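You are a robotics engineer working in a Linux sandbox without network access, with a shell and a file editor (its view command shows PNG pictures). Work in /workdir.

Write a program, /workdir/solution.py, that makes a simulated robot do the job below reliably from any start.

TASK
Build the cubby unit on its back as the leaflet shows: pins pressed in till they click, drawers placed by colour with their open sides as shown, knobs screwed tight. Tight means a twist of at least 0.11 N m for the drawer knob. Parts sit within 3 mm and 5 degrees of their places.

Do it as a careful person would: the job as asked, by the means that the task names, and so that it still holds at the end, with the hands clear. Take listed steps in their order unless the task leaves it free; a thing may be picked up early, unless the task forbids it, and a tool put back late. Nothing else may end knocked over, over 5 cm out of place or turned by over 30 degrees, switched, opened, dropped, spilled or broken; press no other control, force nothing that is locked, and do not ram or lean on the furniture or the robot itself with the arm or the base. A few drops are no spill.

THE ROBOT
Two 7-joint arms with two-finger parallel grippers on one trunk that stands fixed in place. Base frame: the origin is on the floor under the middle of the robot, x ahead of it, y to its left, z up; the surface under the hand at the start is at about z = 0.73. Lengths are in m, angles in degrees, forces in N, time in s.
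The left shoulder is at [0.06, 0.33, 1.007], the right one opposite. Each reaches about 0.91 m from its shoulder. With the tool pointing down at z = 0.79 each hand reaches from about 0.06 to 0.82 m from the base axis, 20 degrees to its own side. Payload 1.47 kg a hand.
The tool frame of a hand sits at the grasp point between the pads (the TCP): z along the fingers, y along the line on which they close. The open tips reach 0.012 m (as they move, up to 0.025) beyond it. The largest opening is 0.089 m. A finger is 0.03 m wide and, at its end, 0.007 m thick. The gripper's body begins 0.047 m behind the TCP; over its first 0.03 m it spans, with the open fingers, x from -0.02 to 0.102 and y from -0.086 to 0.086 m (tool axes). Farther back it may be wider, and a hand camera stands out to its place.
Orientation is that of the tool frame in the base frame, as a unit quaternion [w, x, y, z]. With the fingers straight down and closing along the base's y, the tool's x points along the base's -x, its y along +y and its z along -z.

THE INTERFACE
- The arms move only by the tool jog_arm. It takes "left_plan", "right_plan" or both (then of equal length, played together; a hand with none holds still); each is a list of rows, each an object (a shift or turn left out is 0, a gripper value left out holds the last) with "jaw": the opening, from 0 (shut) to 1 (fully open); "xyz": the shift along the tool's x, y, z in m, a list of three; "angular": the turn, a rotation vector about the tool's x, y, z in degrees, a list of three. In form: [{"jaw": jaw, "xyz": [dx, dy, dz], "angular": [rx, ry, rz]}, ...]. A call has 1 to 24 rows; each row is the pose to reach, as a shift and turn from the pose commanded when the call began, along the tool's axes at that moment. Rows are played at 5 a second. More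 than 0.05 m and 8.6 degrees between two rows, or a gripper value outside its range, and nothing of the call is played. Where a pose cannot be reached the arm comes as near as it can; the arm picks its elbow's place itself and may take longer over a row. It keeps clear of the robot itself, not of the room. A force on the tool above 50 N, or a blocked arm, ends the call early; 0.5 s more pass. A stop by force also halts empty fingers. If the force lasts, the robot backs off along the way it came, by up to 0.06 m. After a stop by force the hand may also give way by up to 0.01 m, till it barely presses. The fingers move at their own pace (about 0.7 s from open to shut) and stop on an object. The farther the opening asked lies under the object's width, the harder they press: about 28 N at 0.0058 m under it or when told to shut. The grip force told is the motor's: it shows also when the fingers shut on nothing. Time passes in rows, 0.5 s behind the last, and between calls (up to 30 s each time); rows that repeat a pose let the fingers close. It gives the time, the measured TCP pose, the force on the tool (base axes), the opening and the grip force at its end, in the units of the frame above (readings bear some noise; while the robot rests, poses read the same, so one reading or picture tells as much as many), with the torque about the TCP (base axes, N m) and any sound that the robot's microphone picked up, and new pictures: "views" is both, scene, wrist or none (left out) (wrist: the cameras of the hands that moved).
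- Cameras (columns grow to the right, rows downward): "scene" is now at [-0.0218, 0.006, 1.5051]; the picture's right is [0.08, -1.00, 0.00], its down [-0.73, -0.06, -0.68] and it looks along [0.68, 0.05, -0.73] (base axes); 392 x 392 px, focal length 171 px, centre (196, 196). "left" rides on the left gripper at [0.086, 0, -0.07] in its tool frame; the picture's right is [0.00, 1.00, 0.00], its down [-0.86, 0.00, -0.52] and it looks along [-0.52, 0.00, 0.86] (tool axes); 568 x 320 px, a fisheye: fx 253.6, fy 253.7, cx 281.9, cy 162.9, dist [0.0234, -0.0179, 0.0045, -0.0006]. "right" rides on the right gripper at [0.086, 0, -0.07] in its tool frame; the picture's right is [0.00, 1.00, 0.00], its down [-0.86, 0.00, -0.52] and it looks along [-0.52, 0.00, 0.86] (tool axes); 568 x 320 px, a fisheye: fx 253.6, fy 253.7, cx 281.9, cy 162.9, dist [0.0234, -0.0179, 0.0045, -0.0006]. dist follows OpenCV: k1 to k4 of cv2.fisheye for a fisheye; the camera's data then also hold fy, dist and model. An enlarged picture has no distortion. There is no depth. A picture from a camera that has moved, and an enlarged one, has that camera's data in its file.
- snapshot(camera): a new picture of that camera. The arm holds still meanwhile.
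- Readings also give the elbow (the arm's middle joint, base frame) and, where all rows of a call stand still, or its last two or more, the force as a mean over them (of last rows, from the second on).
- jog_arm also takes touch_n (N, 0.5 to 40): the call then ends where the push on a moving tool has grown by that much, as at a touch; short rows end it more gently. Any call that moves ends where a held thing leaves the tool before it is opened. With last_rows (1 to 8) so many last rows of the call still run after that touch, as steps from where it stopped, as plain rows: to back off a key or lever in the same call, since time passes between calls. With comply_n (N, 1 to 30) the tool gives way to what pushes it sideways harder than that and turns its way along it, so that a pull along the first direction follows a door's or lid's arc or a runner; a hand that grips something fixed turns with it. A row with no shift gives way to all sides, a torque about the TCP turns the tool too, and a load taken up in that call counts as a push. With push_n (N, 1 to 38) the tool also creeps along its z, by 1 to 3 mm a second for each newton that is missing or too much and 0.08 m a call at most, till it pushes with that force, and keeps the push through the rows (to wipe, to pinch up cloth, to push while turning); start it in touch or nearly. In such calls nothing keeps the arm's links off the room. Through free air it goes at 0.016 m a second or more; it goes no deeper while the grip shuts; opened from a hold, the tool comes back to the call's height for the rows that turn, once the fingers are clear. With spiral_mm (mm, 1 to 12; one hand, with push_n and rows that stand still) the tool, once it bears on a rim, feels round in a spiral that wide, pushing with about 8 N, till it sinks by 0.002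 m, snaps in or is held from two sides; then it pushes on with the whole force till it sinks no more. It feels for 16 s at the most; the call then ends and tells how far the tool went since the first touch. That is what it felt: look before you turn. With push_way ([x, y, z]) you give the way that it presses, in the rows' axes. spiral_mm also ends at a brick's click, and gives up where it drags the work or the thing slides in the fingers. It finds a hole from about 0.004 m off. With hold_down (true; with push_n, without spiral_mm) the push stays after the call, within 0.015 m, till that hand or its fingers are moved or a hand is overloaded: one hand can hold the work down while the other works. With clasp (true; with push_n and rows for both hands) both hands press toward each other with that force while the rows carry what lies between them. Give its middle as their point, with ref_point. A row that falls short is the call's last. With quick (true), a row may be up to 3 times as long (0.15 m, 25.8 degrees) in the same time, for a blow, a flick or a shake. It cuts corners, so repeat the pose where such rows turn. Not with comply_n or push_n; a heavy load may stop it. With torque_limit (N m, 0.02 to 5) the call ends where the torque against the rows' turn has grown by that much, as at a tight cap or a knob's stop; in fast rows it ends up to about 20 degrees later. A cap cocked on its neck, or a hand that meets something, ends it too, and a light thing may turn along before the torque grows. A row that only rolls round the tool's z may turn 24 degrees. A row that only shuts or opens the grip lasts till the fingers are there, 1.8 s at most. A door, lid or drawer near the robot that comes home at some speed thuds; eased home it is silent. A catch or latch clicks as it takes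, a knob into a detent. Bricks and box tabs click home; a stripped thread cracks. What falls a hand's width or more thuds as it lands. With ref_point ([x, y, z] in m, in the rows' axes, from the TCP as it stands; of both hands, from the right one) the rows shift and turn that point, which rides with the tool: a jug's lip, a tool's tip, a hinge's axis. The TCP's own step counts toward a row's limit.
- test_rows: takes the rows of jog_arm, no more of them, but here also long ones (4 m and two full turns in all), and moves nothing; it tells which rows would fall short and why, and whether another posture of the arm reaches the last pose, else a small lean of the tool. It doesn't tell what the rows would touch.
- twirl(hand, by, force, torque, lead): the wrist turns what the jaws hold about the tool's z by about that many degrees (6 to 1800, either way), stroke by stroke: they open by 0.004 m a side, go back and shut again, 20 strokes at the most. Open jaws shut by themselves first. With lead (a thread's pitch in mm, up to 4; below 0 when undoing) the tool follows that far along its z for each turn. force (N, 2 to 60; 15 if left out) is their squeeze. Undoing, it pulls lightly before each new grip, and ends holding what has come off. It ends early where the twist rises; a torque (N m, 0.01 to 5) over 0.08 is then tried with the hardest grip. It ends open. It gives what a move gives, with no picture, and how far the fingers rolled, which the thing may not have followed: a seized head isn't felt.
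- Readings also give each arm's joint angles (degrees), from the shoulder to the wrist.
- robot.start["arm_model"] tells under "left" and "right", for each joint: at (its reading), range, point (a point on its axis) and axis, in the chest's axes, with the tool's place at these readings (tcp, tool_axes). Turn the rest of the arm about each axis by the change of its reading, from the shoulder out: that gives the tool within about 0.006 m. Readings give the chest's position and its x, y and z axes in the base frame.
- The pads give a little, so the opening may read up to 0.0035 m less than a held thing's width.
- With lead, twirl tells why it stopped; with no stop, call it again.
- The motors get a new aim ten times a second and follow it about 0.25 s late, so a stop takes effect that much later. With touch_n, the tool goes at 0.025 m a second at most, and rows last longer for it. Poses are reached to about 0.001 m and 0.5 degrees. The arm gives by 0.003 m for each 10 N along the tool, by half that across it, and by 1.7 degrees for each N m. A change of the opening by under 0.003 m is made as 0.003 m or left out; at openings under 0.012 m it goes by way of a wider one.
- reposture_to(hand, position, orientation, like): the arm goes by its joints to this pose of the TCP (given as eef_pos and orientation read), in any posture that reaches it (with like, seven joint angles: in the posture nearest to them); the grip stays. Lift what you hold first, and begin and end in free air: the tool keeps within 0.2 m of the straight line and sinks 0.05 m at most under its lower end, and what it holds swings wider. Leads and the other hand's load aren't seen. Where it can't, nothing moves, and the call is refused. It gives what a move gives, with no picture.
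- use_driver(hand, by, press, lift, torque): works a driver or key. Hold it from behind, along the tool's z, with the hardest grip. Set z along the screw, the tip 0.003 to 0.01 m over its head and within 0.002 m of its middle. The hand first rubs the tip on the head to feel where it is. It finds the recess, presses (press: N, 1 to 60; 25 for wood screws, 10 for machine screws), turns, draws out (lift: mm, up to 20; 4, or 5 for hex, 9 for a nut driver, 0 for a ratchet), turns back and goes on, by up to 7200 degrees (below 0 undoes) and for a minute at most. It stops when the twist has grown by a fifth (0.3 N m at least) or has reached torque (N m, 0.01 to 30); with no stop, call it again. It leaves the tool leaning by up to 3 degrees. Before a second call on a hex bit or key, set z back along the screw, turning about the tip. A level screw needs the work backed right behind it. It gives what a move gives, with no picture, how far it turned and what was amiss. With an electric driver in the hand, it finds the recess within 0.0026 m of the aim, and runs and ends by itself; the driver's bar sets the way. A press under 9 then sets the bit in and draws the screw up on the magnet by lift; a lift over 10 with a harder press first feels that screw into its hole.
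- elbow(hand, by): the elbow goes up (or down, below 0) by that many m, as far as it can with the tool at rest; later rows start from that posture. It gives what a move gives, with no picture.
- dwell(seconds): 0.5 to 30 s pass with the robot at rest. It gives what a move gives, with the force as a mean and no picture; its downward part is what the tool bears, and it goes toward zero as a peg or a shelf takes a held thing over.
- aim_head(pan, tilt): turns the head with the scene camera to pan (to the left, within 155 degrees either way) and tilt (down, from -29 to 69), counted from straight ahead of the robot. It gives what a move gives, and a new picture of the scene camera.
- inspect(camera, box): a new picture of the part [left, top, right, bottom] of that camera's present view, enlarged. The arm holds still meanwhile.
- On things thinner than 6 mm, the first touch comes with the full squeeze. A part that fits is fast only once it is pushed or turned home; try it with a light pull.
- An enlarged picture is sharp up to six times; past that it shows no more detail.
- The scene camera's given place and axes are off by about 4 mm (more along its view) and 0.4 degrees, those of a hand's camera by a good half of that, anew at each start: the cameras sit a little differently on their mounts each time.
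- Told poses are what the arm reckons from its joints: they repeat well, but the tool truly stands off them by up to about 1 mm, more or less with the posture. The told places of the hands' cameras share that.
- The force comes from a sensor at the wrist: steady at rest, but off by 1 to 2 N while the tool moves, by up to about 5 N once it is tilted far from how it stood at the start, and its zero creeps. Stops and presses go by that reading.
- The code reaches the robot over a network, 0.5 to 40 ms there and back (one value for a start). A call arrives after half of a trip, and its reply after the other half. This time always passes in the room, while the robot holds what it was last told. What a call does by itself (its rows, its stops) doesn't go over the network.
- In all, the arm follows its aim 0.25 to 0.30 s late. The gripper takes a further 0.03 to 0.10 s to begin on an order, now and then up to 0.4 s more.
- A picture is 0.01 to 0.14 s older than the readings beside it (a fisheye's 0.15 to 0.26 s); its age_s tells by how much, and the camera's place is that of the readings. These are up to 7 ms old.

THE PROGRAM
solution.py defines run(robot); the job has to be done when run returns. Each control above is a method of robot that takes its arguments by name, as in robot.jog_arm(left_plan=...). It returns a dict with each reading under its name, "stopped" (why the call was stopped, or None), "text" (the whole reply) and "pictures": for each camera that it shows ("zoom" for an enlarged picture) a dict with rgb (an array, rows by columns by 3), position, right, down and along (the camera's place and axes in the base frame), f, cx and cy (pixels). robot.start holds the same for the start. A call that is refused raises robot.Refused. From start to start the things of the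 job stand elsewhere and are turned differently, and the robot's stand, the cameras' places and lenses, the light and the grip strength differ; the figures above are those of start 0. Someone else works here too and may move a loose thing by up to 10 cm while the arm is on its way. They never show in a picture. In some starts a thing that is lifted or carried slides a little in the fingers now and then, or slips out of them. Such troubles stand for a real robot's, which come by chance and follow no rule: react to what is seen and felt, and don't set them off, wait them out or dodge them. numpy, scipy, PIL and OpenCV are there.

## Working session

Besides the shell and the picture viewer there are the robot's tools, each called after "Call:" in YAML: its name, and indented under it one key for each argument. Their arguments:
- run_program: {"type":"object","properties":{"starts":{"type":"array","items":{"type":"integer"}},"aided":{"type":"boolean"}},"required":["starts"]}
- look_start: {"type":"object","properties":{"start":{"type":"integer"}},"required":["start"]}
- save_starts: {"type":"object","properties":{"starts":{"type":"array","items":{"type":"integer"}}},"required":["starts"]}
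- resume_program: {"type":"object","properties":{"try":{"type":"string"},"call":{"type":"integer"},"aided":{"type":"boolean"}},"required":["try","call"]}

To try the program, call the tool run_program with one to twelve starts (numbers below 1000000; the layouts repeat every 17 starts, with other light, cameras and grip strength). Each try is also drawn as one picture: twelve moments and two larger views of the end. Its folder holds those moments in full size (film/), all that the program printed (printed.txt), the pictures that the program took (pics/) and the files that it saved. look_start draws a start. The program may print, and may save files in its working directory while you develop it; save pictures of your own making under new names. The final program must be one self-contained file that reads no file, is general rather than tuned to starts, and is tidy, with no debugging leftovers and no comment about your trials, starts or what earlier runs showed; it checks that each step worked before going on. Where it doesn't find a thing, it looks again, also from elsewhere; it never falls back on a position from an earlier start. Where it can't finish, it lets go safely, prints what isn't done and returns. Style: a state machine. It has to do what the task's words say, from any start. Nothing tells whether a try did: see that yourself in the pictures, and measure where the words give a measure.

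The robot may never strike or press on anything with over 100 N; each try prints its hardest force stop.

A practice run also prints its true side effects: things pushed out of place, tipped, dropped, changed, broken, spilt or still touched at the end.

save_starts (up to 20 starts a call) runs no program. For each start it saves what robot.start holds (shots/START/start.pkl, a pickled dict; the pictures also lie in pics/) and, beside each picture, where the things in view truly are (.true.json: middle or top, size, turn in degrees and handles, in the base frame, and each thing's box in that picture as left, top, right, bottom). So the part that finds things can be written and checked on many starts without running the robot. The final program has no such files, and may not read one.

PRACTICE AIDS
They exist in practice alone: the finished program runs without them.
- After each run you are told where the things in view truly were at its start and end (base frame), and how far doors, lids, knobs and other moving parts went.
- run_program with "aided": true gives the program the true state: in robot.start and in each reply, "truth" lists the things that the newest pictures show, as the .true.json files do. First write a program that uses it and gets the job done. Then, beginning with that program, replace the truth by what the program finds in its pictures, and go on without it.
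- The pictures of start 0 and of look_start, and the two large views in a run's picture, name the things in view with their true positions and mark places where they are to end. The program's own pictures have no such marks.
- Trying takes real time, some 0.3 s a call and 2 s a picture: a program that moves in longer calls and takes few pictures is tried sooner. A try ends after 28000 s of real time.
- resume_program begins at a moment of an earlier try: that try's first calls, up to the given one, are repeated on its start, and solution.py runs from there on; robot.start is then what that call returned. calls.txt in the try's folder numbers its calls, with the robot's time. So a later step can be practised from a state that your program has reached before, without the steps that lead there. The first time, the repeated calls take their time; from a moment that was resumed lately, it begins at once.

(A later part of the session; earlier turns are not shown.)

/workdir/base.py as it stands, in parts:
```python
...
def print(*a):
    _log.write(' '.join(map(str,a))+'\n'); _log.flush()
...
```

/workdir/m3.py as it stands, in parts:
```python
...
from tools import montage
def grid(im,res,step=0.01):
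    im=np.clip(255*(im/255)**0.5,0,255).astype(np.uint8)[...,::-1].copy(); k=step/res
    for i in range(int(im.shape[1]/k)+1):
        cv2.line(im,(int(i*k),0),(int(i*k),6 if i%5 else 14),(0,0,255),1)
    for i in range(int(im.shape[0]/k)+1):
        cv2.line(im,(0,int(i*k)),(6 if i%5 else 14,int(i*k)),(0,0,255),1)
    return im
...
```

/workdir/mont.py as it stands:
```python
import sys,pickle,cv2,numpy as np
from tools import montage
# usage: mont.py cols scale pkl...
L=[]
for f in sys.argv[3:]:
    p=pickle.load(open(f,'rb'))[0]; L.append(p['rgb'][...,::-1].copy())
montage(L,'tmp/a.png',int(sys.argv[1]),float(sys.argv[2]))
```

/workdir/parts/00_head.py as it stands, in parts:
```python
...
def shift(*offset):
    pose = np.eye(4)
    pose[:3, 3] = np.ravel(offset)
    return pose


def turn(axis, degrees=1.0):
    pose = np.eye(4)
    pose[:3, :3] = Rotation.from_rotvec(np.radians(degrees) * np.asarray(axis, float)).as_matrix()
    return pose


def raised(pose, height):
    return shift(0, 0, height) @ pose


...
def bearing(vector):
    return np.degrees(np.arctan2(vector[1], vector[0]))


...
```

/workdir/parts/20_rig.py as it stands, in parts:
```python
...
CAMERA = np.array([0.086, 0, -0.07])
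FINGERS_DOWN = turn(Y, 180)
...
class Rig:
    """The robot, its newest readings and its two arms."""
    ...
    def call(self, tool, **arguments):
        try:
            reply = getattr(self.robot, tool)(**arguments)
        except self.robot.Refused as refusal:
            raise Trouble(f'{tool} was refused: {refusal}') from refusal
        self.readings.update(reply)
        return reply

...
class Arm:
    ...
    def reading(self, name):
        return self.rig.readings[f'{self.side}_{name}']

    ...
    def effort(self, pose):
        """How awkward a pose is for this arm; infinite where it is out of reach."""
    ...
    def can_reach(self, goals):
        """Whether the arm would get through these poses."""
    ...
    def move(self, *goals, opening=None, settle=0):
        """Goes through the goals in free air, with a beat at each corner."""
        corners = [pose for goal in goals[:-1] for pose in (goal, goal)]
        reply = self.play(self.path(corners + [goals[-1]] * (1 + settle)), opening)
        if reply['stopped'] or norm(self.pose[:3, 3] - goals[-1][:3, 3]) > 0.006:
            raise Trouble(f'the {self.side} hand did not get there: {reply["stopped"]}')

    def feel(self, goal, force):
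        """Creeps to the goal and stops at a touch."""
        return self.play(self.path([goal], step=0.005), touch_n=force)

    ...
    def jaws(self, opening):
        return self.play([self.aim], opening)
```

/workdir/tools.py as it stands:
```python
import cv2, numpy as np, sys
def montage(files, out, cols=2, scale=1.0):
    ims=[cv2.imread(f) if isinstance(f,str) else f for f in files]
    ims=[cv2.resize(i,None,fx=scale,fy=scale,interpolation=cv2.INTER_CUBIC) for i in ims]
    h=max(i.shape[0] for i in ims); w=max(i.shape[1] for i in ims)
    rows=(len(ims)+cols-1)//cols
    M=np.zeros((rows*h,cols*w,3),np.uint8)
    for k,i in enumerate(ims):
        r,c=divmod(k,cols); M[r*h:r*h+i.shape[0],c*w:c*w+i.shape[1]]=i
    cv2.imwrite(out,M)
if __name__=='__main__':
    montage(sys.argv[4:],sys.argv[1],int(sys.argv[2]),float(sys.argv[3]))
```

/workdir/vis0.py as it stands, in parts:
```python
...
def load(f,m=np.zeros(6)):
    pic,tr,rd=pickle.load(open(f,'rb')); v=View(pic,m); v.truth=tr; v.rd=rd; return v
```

View /workdir/tmp/a.png

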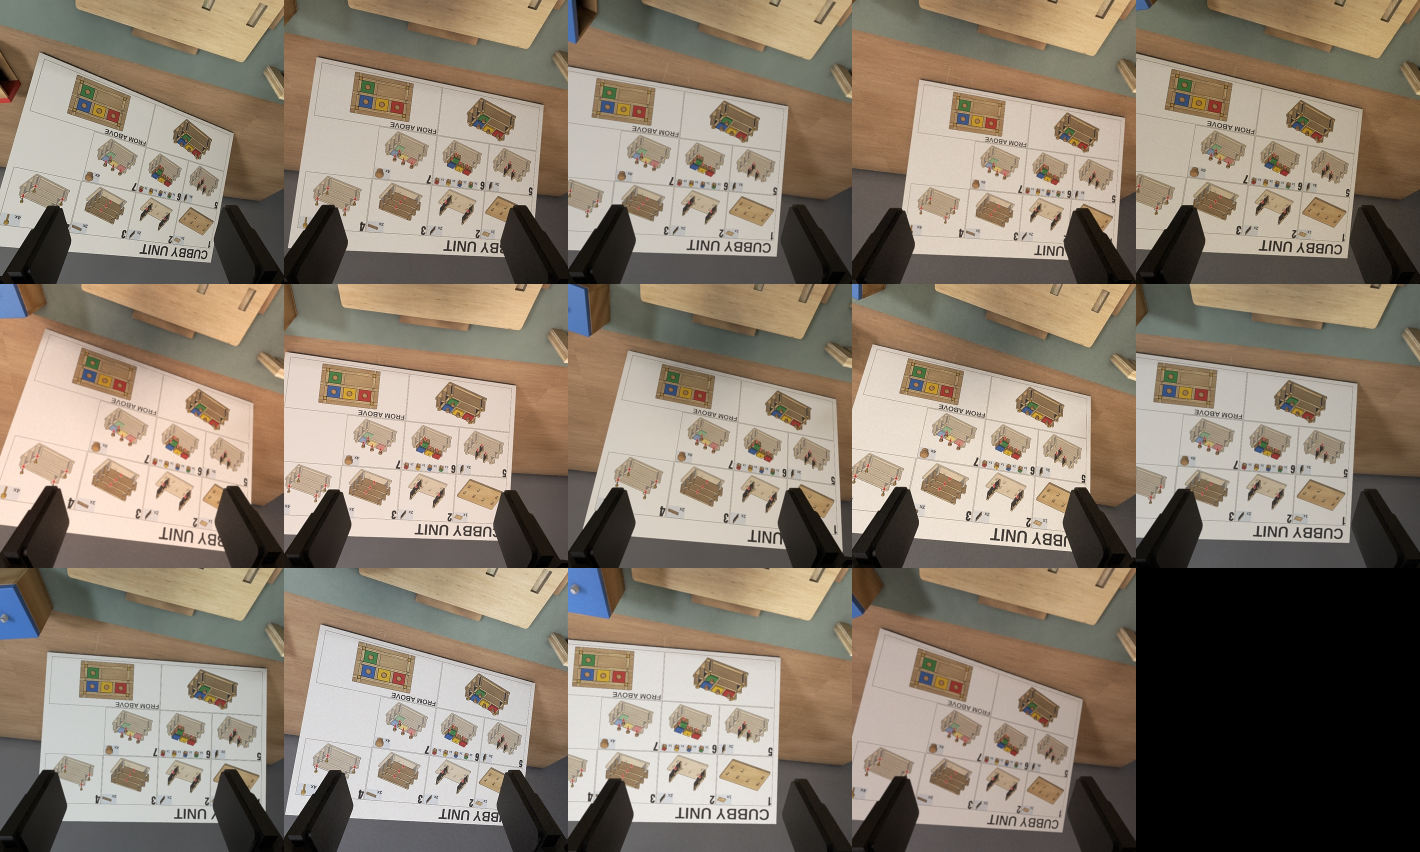

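```bash
cd /workdir; cat > m6.py <<'E'
from vis0 import *
import glob
np.set_printoptions(suppress=True,linewidth=200,precision=3)
for d in sorted(glob.glob('runs/01[01]_start*'),key=lambda s:int(s.split('start')[1])):
    v=load(d+'/ls1.pkl'); g=v.rgb.min(2); g=cv2.GaussianBlur(g,(0,0),1)
    ref=np.percentile(g[300:420],80)
    m=(g>0.72*ref).astype(np.uint8); m=cv2.morphologyEx(m,cv2.MORPH_CLOSE,np.ones((5,5)))
    n,l,st,_=cv2.connectedComponentsWithStats(m); k=l[300:420][m[300:420]>0]; k=np.bincount(k).argmax()
    c=max(cv2.findContours((l==k).astype(np.uint8),cv2.RETR_EXTERNAL,cv2.CHAIN_APPROX_NONE)[0],key=len)[:,0].astype(float)
    c=c[(c>2).all(1)&(c<565).all(1)]
    c=c[~((c[:,1]>400)&((c[:,0]<150)|(c[:,0]>420)))]
    rays=np.c_[(c-v.c)/v.f,np.ones(len(c))]@v.A.T
    kit=v.rd['kit']
    def res(x):
        R=(Rot.from_euler('z',x[2])*Rot.from_euler('y',-x[3])).as_matrix(); o=np.r_[kit[:2]+x[:2],0.734]
        t=((o-v.p)@R[:,2])/(rays@R[:,2]); q=(v.p+rays*t[:,None]-o)@R
        return np.maximum(abs(q[:,0]-x[5]/2)-x[5]/2,abs(q[:,1])-x[4]/2)
    best=min((least_squares(res,[.2,y,0,.8,.36,.26],loss='cauchy',f_scale=.002) for y in(-.03,0,.03)),key=lambda s:s.cost)
    x=best.x; print(d[-8:],kit[:2],x[:2],np.degrees(x[2:4]),x[4:],np.median(abs(best.fun)).round(4))
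E
python3 m6.py
cat > ex.py <<'E'
import pickle
_log=open('log.txt','w')
def log(*a): _log.write(' '.join(map(str,a))+'\n'); _log.flush()
def view_pose(target,azimuth,slant,distance):
    tool=turn(Z,azimuth+180)@turn(Y,19-slant)@FINGERS_DOWN
    eye=np.array(target)+distance*(turn(Z,azimuth)@turn(Y,slant))[:3,2]
    return shift(eye-tool[:3,:3]@CAMERA)@tool
def run(robot):
    rig=Rig(robot); L,R=rig.arms
    T=robot.start['truth']
    kit=np.array([t for t in T if t['name']=='side panel'][0]['centre'])+[0.15,-0.27,-0.027]
    log('kit',kit)
    def snap(arm,name,box=(142,0,422,280)):
        o=rig.call('inspect',camera=arm.side,box=list(box))
        pickle.dump((o['pictures']['zoom'],o.get('truth'),dict(side=arm.side,pose=arm.pose,opening=arm.opening,kit=kit)),open(name+'.pkl','wb'))
    def scene(name,t=(0,0,0.04),h=33):
        p=robot.start['pictures']['scene']; d=kit+t-np.array(p['position'])
        u=p['cx']+p['f']*(d@p['right'])/(d@p['along']); v=p['cy']+p['f']*(d@p['down'])/(d@p['along'])
        o=rig.call('inspect',camera='scene',box=[int(u-h),int(v-h),int(u+h),int(v+h)])
        pickle.dump((o['pictures']['zoom'],o.get('truth'),dict(side='scene',pose=L.pose,opening=L.opening,kit=kit)),open(name+'.pkl','wb'))
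    def look(arm,name,t,roll,slant,d):
        t=kit+t
        az=bearing(t-arm.shoulder)+roll
        for s in [slant,slant+10,slant+20,slant-10,slant-20]:
            p=view_pose(t,az,s,d)
            if arm.effort(p)<4: break
        arm.move(p,settle=2); snap(arm,name); log(name,s,arm.reading('joint angles'),rig.readings['t'])
    def park(arm):
        arm.move(shift(0.33,0.42*arm.outward,1.05)@turn(Z,90*arm.outward)@FINGERS_DOWN)
    park(L)
    look(R,'rc0',[0,0,0],125,25,0.27)
    look(R,'rc1',[0,0,0],30,5,0.27)
    look(R,'rc2',[0,0,0],-70,20,0.27)
    look(R,'rs0',[-0.13,-0.29,0],-80,20,0.32)
    look(R,'rs1',[0.09,-0.29,0],-110,25,0.32)
    look(R,'rs2',[0.09,-0.31,0],110,25,0.32)
    look(R,'rs3',[-0.13,-0.31,0],80,20,0.32)
    park(R)
    scene('sc0'); scene('sc1',(0,-0.28,0),50); scene('sc2',(0,0.28,0),50); scene('sc3',(0.27,0,0.08),50)
    look(L,'ls0',[-0.03,0.29,0],-110,20,0.36)
    look(L,'ls1',[0.22,0.0,0.05],-140,35,0.36)
    look(L,'lc0',[0,0,0],-125,25,0.27)
    look(L,'lc1',[0,0,0],-30,5,0.27)
    look(L,'lc2',[0,0,0],70,20,0.27)
    look(L,'ls2',[-0.14,0.02,0],0,15,0.32)
    for name,goals in [('ok',[shift(kit+[0,0,0.2])@FINGERS_DOWN]),('far',[shift(kit+[0.5,-0.3,0.2])@FINGERS_DOWN]),('spin',[shift(kit+[0,0,0.2])@turn(Z,a)@FINGERS_DOWN for a in (-30,-120,0,120,200,270)])]:
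        r=L.can_reach(goals); log(name,r,rig.readings['text'],[k for k in rig.readings])
    jobs=[([-0.15,0.27,0.066],[0,-0.1],180,0.008),([-0.09,0.27,0.066],[0,0.1],180,0.008),([-0.03,0.3,0.058],[-0.064,0],90,0.07)]
    for k,(src,dst,yaw,depth) in enumerate(jobs):
      try:
        G=shift(0,0,-0.005)
        lean=turn(Y,15) if k==0 else np.eye(4)
        pick=shift(kit+src)@turn(Z,90)@G@lean@FINGERS_DOWN
        put=shift(kit+[*dst,0.07])@turn(Z,yaw)@G@lean@FINGERS_DOWN
        L.move(raised(pick,0.1),opening=0.03,settle=1); snap(L,f'hover{k}',(162,10,402,250))
        L.move(pick); L.jaws(0)
        L.move(raised(pick,0.105),raised(put,0.095),raised(put,depth+0.005),settle=1); snap(L,f'held{k}',(162,0,402,240)); scene(f'sheld{k}')
        o=L.feel(raised(put,-0.003),12); log(' down',((L.pose-put)[:3,3]*1e3).round(1),o['stopped'] and o['stopped'][:60])
        snap(L,f'down{k}',(162,0,402,240)); scene(f'sdown{k}')
        L.jaws(0.025); L.move(raised(L.aim,0.1),settle=1); snap(L,f'done{k}'); scene(f'sdone{k}')
      except Trouble as e:
        log('TROUBLE',e,L.opening,rig.readings['text'][-10:]); snap(L,f'trouble{k}'); break
    L.move(raised(L.aim,0.1)); t=rig.readings['t']
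    for kw in (dict(),dict(lead=1),dict(torque=0.14)):
        try:
            o=rig.call('twirl',hand='left',by=360,**kw); log(kw,o['t']-t,o['stopped']); t=o['t']
        except Trouble as e: log(e)
E
cat parts/00_head.py parts/20_rig.py ex.py > solution.py
```

```text
1_start0 [0.59 0.  ] [0.207 0.025] [-9.612 60.047] [0.419 0.3  ] 0.0003
0_start1 [ 0.54 -0.05] [-0.223 -0.035] [-3.503 59.157] [0.007 0.404] 0.0
1_start2 [0.59 0.  ] [ 0.201 -0.03 ] [ 4.714 60.516] [0.377 0.246] 0.0012
1_start3 [ 0.59 -0.05] [0.199 0.072] [ 1.3  60.16] [0.426 0.304] 0.0002
1_start4 [0.54 0.  ] [-0.154  0.083] [-49.054  58.915] [0.    0.381] 0.0
1_start5 [0.49 0.05] [0.168 0.028] [-2.548 60.196] [0.421 0.3  ] 0.0004
1_start6 [ 0.49 -0.1 ] [ 0.188 -0.032] [-2.895 60.486] [0.422 0.241] 0.0004
0_start7 [0.44 0.  ] [0.178 0.055] [-1.84  60.335] [0.42  0.299] 0.0003
1_start8 [0.49 0.05] [ 0.184 -0.007] [ 3.126 38.24 ] [0.446 0.352] 0.0008
1_start9 [ 0.49 -0.1 ] [ 0.189 -0.033] [-2.227 60.816] [0.374 0.241] 0.0005
_start10 [ 0.59 -0.05] [0.191 0.031] [ 7.934 60.366] [0.421 0.233] 0.0004
_start11 [0.59 0.  ] [0.185 0.024] [-0.733 60.073] [0.421 0.301] 0.0003
_start12 [ 0.54 -0.05] [ 0.183 -0.022] [ 5.94 60.04] [0.297 0.305] 0.0003
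_start13 [ 0.59 -0.05] [0.216 0.012] [-9.704 60.314] [0.427 0.304] 0.0003
```

Call:
run_program:
  starts: [14,15,16]
  aided: true

```text
start 14: the program ran to its end; ended at 100 s after 82 calls; force stops 0; side effects: none; picture: runs/012_start14/film.png
truly, at the start (base frame, m): side panel middle [0.44, 0.22, 0.781], turned 0.0 degrees; side panel middle [0.5, 0.22, 0.781], turned 0.0 degrees; shelf board middle [0.56, 0.25, 0.777], turned -90.0 degrees; shelf board middle [0.62, 0.25, 0.777], turned -90.0 degrees; shelf board middle [0.68, 0.25, 0.777], turned -90.0 degrees; divider middle [0.43, 0.045, 0.781], turned 0.0 degrees; divider middle [0.43, -0.05, 0.781], turned 0.0 degrees; divider middle [0.43, -0.145, 0.781], turned 0.0 degrees; small red drawer middle [0.784, -0.398, 0.756], turned -28.0 degrees; small yellow drawer middle [0.564, -0.345, 0.786], turned -130.0 degrees; small blue drawer middle [0.656, -0.257, 0.786], turned -127.0 degrees; small green drawer middle [0.577, -0.234, 0.786], turned 4.0 degrees; drawer knob middle [0.462, -0.255, 0.753], turned 58.0 degrees; locking pin middle [0.397, -0.214, 0.766], turned -99.0 degrees; drawer knob middle [0.495, -0.301, 0.753], turned -90.0 degrees; locking pin middle [0.383, -0.3, 0.766], turned 2.0 degrees
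truly, at the end (base frame, m): side panel middle [0.59, -0.15, 0.785], turned 90.0 degrees; side panel middle [0.591, 0.05, 0.785], turned 90.0 degrees; shelf board middle [0.526, -0.05, 0.789], turned -90.0 degrees; shelf board middle [0.62, 0.25, 0.777], turned -90.0 degrees; shelf board middle [0.68, 0.25, 0.777], turned -90.0 degrees; divider middle [0.43, 0.045, 0.781], turned 0.0 degrees; divider middle [0.43, -0.05, 0.781], turned 0.0 degrees; divider middle [0.43, -0.145, 0.781], turned 0.0 degrees; small red drawer middle [0.784, -0.398, 0.756], turned -28.0 degrees; small yellow drawer middle [0.564, -0.345, 0.786], turned -130.0 degrees; small blue drawer middle [0.656, -0.257, 0.786], turned -127.0 degrees; small green drawer middle [0.577, -0.234, 0.786], turned 4.0 degrees; drawer knob middle [0.462, -0.255, 0.753], turned 58.0 degrees; locking pin middle [0.397, -0.214, 0.766], turned -99.0 degrees; drawer knob middle [0.495, -0.301, 0.753], turned -90.0 degrees; locking pin middle [0.383, -0.3, 0.766], turned 2.0 degrees

start 15: the program ran to its end; ended at 97 s after 82 calls; force stops 0; side effects: none; picture: runs/012_start15/film.png
truly, at the start (base frame, m): side panel middle [0.44, 0.22, 0.781], turned 0.0 degrees; side panel middle [0.5, 0.22, 0.781], turned 0.0 degrees; shelf board middle [0.56, 0.25, 0.777], turned -90.0 degrees; shelf board middle [0.62, 0.25, 0.777], turned -90.0 degrees; shelf board middle [0.68, 0.25, 0.777], turned -90.0 degrees; divider middle [0.43, 0.045, 0.781], turned 0.0 degrees; divider middle [0.43, -0.05, 0.781], turned 0.0 degrees; divider middle [0.43, -0.145, 0.781], turned 0.0 degrees; small red drawer middle [0.716, -0.364, 0.786], turned 179.0 degrees; small yellow drawer middle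 [0.59, -0.397, 0.786], turned 14.0 degrees; small blue drawer middle [0.678, -0.251, 0.786], turned -2.0 degrees; small green drawer middle [0.558, -0.255, 0.786], turned 102.0 degrees; drawer knob middle [0.495, -0.245, 0.753], turned -90.0 degrees; locking pin middle [0.385, -0.233, 0.766], turned -46.0 degrees; drawer knob middle [0.495, -0.301, 0.753], turned -90.0 degrees; locking pin middle [0.378, -0.294, 0.766], turned -54.0 degrees
truly, at the end (base frame, m): side panel middle [0.59, -0.15, 0.785], turned 90.0 degrees; side panel middle [0.59, 0.05, 0.785], turned 90.0 degrees; shelf board middle [0.526, -0.05, 0.789], turned -90.0 degrees; shelf board middle [0.62, 0.25, 0.777], turned -90.0 degrees; shelf board middle [0.68, 0.25, 0.777], turned -90.0 degrees; divider middle [0.43, 0.045, 0.781], turned 0.0 degrees; divider middle [0.43, -0.05, 0.781], turned 0.0 degrees; divider middle [0.43, -0.145, 0.781], turned 0.0 degrees; small red drawer middle [0.716, -0.364, 0.786], turned 179.0 degrees; small yellow drawer middle [0.59, -0.397, 0.786], turned 14.0 degrees; small blue drawer middle [0.678, -0.251, 0.786], turned -2.0 degrees; small green drawer middle [0.558, -0.255, 0.786], turned 102.0 degrees; drawer knob middle [0.495, -0.245, 0.753], turned -90.0 degrees; locking pin middle [0.385, -0.233, 0.766], turned -46.0 degrees; drawer knob middle [0.495, -0.301, 0.753], turned -90.0 degrees; locking pin middle [0.378, -0.294, 0.766], turned -54.0 degrees

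start 16: the program ran to its end; ended at 98 s after 82 calls; force stops 0; side effects: none; picture: runs/012_start16/film.png
truly, at the start (base frame, m): side panel middle [0.44, 0.32, 0.781], turned 0.0 degrees; side panel middle [0.5, 0.32, 0.781], turned 0.0 degrees; shelf board middle [0.56, 0.35, 0.777], turned -90.0 degrees; shelf board middle [0.62, 0.35, 0.777], turned -90.0 degrees; shelf board middle [0.68, 0.35, 0.777], turned -90.0 degrees; divider middle [0.43, 0.145, 0.781], turned 0.0 degrees; divider middle [0.43, 0.05, 0.781], turned 0.0 degrees; divider middle [0.43, -0.045, 0.781], turned 0.0 degrees; small red drawer middle [0.715, -0.285, 0.786], turned 30.0 degrees; small yellow drawer middle [0.576, -0.284, 0.786], turned -34.0 degrees; small blue drawer middle [0.67, -0.165, 0.786], turned -100.0 degrees; small green drawer middle [0.58, -0.165, 0.786], turned -82.0 degrees; drawer knob middle [0.495, -0.145, 0.753], turned -90.0 degrees; locking pin middle [0.397, -0.101, 0.766], turned 69.0 degrees; drawer knob middle [0.495, -0.201, 0.753], turned -90.0 degrees; locking pin middle [0.374, -0.174, 0.766], turned 92.0 degrees
truly, at the end (base frame, m): side panel middle [0.59, -0.05, 0.785], turned 90.0 degrees; side panel middle [0.59, 0.15, 0.785], turned 90.0 degrees; shelf board middle [0.526, 0.05, 0.789], turned -90.0 degrees; shelf board middle [0.62, 0.35, 0.777], turned -90.0 degrees; shelf board middle [0.68, 0.35, 0.777], turned -90.0 degrees; divider middle [0.43, 0.145, 0.781], turned 0.0 degrees; divider middle [0.43, 0.05, 0.781], turned 0.0 degrees; divider middle [0.43, -0.045, 0.781], turned 0.0 degrees; small red drawer middle [0.715, -0.285, 0.786], turned 30.0 degrees; small yellow drawer middle [0.576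, -0.284, 0.786], turned -34.0 degrees; small blue drawer middle [0.67, -0.165, 0.786], turned -100.0 degrees; small green drawer middle [0.58, -0.165, 0.786], turned -82.0 degrees; drawer knob middle [0.495, -0.145, 0.753], turned -90.0 degrees; locking pin middle [0.397, -0.101, 0.766], turned 69.0 degrees; drawer knob middle [0.495, -0.201, 0.753], turned -90.0 degrees; locking pin middle [0.374, -0.174, 0.766], turned 92.0 degrees
```

```bash
cd /workdir; d=runs/012_start14; cut -c1-900 $d/log.txt | tail -16; python3 mont.py 4 0.9 $d/sc0.pkl $d/sc1.pkl $d/sc3.pkl $d/sheld0.pkl $d/sdown1.pkl $d/sheld2.pkl runs/012_start15/sdown2.pkl runs/012_start16/sdone2.pkl
```

```text
rs3 20 [59.6, -22.7, -53.4, 126.3, -20.3, 69.3, -59.7] 27.3
ls0 20 [13.4, 3.5, 1.3, 103.6, -1.1, 72.9, -105.2] 31.4
ls1 45 [36.4, 46.6, 9.2, 45.4, -28.8, 74.5, -120.6] 34.0
lc0 25 [27.6, 33.5, 15.9, 77.5, -15.2, 67.6, -114.2] 35.7
lc1 5 [25.9, 21.3, 6.3, 98.6, 7.2, 48.8, -38.3] 39.3
lc2 20 [41.4, 40.4, -10.7, 64.5, 8.0, 76.2, 65.4] 43.2
ls2 15 [41.1, 8.2, 1.7, 104.7, -0.2, 63.0, 0.2] 46.5
ok True every row is in reach ['stopped', 'text', 't', 'left_eef_pos', 'left_orientation', 'left_contact_force', 'left_moment', 'left_grip_width', 'left_grasp_force', 'left_joint angles', 'left_elbow', 'right_eef_pos', 'right_orientation', 'right_contact_force', 'right_moment', 'right_grip_width', 'right_grasp_force', 'right_joint angles', 'right_elbow', 'chest position', 'chest axes', 'head pan, tilt', 'truth', 'pictures', 'arm_model', "left joints allow a turn about the tool's z of", 'left_mean force', 'right_mean force', "right joints allow a turn about the tool's z of", '1.54 times; it has an f, cx and cy of its own', '5.94 times; it has an f, cx and cy of its own', '3.92 times; it has an f, cx and cy of its own',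 'every row is in reach']
far False left hand would fall short: row 1, 2, 3 (row 1: the arm is stretched; short by 0.065 m and 13.0 degrees; no clear posture reaches the last pose from here) ['stopped', 'text', 't', 'left_eef_pos', 'left_orientation', 'left_contact_force', 'left_moment', 'left_grip_width', 'left_grasp_force', 'left_joint angles', 'left_elbow', 'right_eef_pos', 'right_orientation', 'right_contact_force', 'right_moment', 'right_grip_width', 'right_grasp_force', 'right_joint angles', 'right_elbow', 'chest position', 'chest axes', 'head pan, tilt', 'truth', 'pictures', 'arm_model', "left joints allow a turn about the tool's z of", 'left_mean force', 'right_mean force', "right joints allow a turn about the tool's z of", '1.54 times; it has an f, cx and cy of its own', '5.94 times; it has an f, cx and cy of its own', '3.92 times; it has an f, cx and cy of its own', 'every row is in reach', 'left hand w
spin True every row is in reach ['stopped', 'text', 't', 'left_eef_pos', 'left_orientation', 'left_contact_force', 'left_moment', 'left_grip_width', 'left_grasp_force', 'left_joint angles', 'left_elbow', 'right_eef_pos', 'right_orientation', 'right_contact_force', 'right_moment', 'right_grip_width', 'right_grasp_force', 'right_joint angles', 'right_elbow', 'chest position', 'chest axes', 'head pan, tilt', 'truth', 'pictures', 'arm_model', "left joints allow a turn about the tool's z of", 'left_mean force', 'right_mean force', "right joints allow a turn about the tool's z of", '1.54 times; it has an f, cx and cy of its own', '5.94 times; it has an f, cx and cy of its own', '3.92 times; it has an f, cx and cy of its own', 'every row is in reach', 'left hand would fall short']
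 down [ 0.2 -0.5 -0.2] None
 down [ 0.3 -0.4  0.5] None
 down [ 0.4 -0.4 -0. ] None
{} 2.299999999999997 the jaws are shut, and hold nothing
{'lead': 1} 2.1000000000000085 the jaws are shut, and hold nothing
{'torque': 0.14} 2.0999999999999943 the jaws are shut, and hold nothing
```

View /workdir/tmp/a.png

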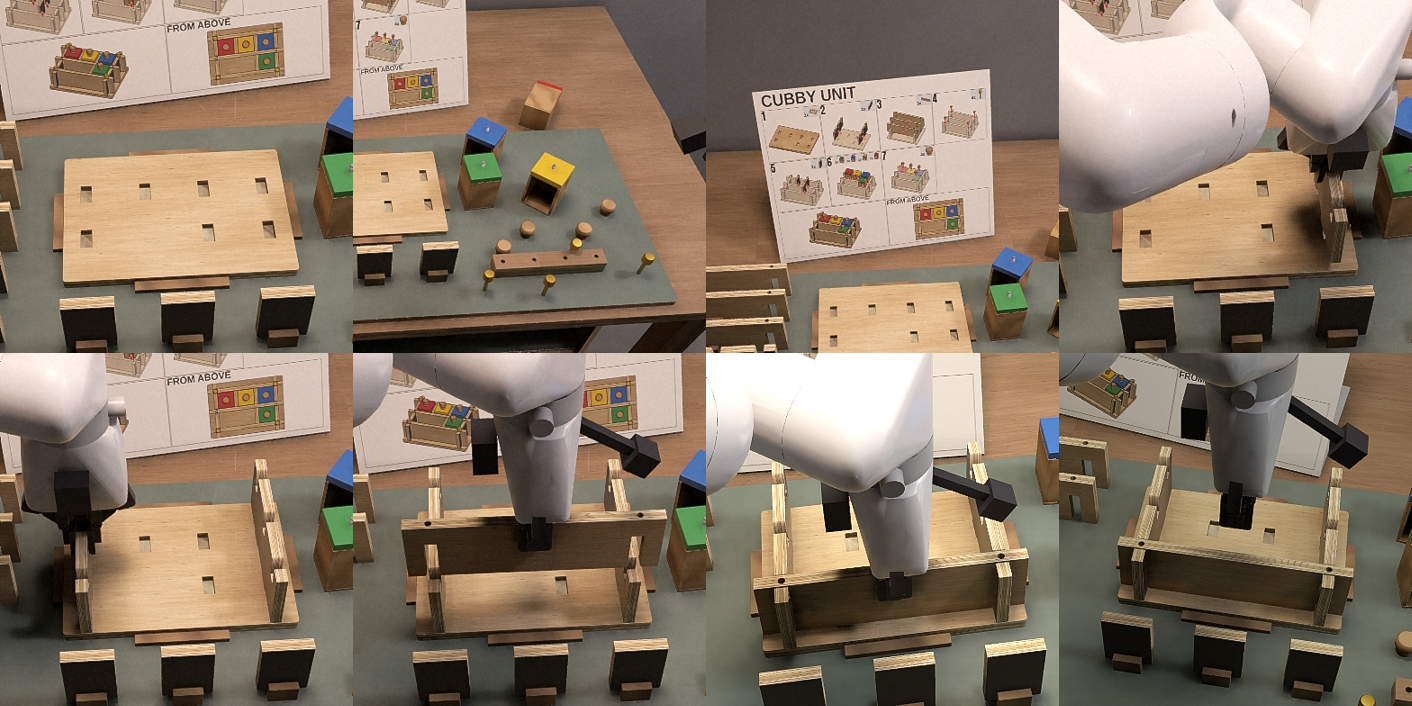

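```bash
cd /workdir
ls runs/006_start0 runs/008_start0 runs/009_start0| tr '\n' ' '; grep -h "joints allow" -r runs/012_start14/calls.txt | head -3; head -5 runs/012_start14/calls.txt | cut -c1-300
cat > m7.py <<'E'
from vis0 import *
from tools import montage
def grid(im,res,step=0.01):
    im=np.clip(255*(im/255)**0.6,0,255).astype(np.uint8)[...,::-1].copy(); k=step/res
    for i in range(int(im.shape[1]/k)+1): cv2.line(im,(int(i*k),0),(int(i*k),6 if i%5 else 14),(0,0,255),1)
    for i in range(int(im.shape[0]/k)+1): cv2.line(im,(0,int(i*k)),(6 if i%5 else 14,int(i*k)),(0,0,255),1)
    return im
v=load('runs/006_start0/pins.pkl'); print(v.p,v.A[:,2])
L=[grid(v.rgb.astype(float),1)]
v=load('runs/011_start0/rs2.pkl'); L.append(cv2.resize(grid(v.rgb[170:330,380:540].astype(float),1),(568,568),interpolation=cv2.INTER_CUBIC))
montage(L,'tmp/a.png',2,1)
E
sed -i 's/step=0.01/step=1000/' m7.py; python3 m7.py
```

```text
runs/006_start0: calls.txt div_f.pkl div_f.png div_hand.pkl div_hand.png div_held.pkl div_held.png drawer.pkl drawer.png drawer_t.pkl drawer_t.png film film.png knobs.pkl knobs.png pics pins.pkl pins.png printed.txt shelf_hand.pkl shelf_hand.png shelf_held.pkl shelf_held.png shelf_t.pkl shelf_t.png side_f.pkl side_f.png side_hand.pkl side_hand.png side_held.pkl side_held.png side_t.pkl side_t.png solution.py  runs/008_start0: calls.txt drhand.pkl drhand.png film film.png log.txt pics pinhand.pkl pinhand.png pinhand2.pkl pinhand2.png printed.txt solution.py unit.pkl unit.png  runs/009_start0: calls.txt film film.png kn_on100.pkl kn_on100.png kn_on125.pkl kn_on125.png knhand.pkl knhand.png log.txt pics printed.txt prof100.pkl prof100.png prof14.pkl prof14.png prof35.pkl prof35.png prof65.pkl prof65.png solution.py 1 3.1 s jog_arm
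2 5.5 s jog_arm
3 5.6 s inspect
4 9.2 s jog_arm
5 9.2 s inspect
[ 0.2673 -0.2501  0.9189] [ 0.83038127 -0.00214097 -0.5571915 ]
```

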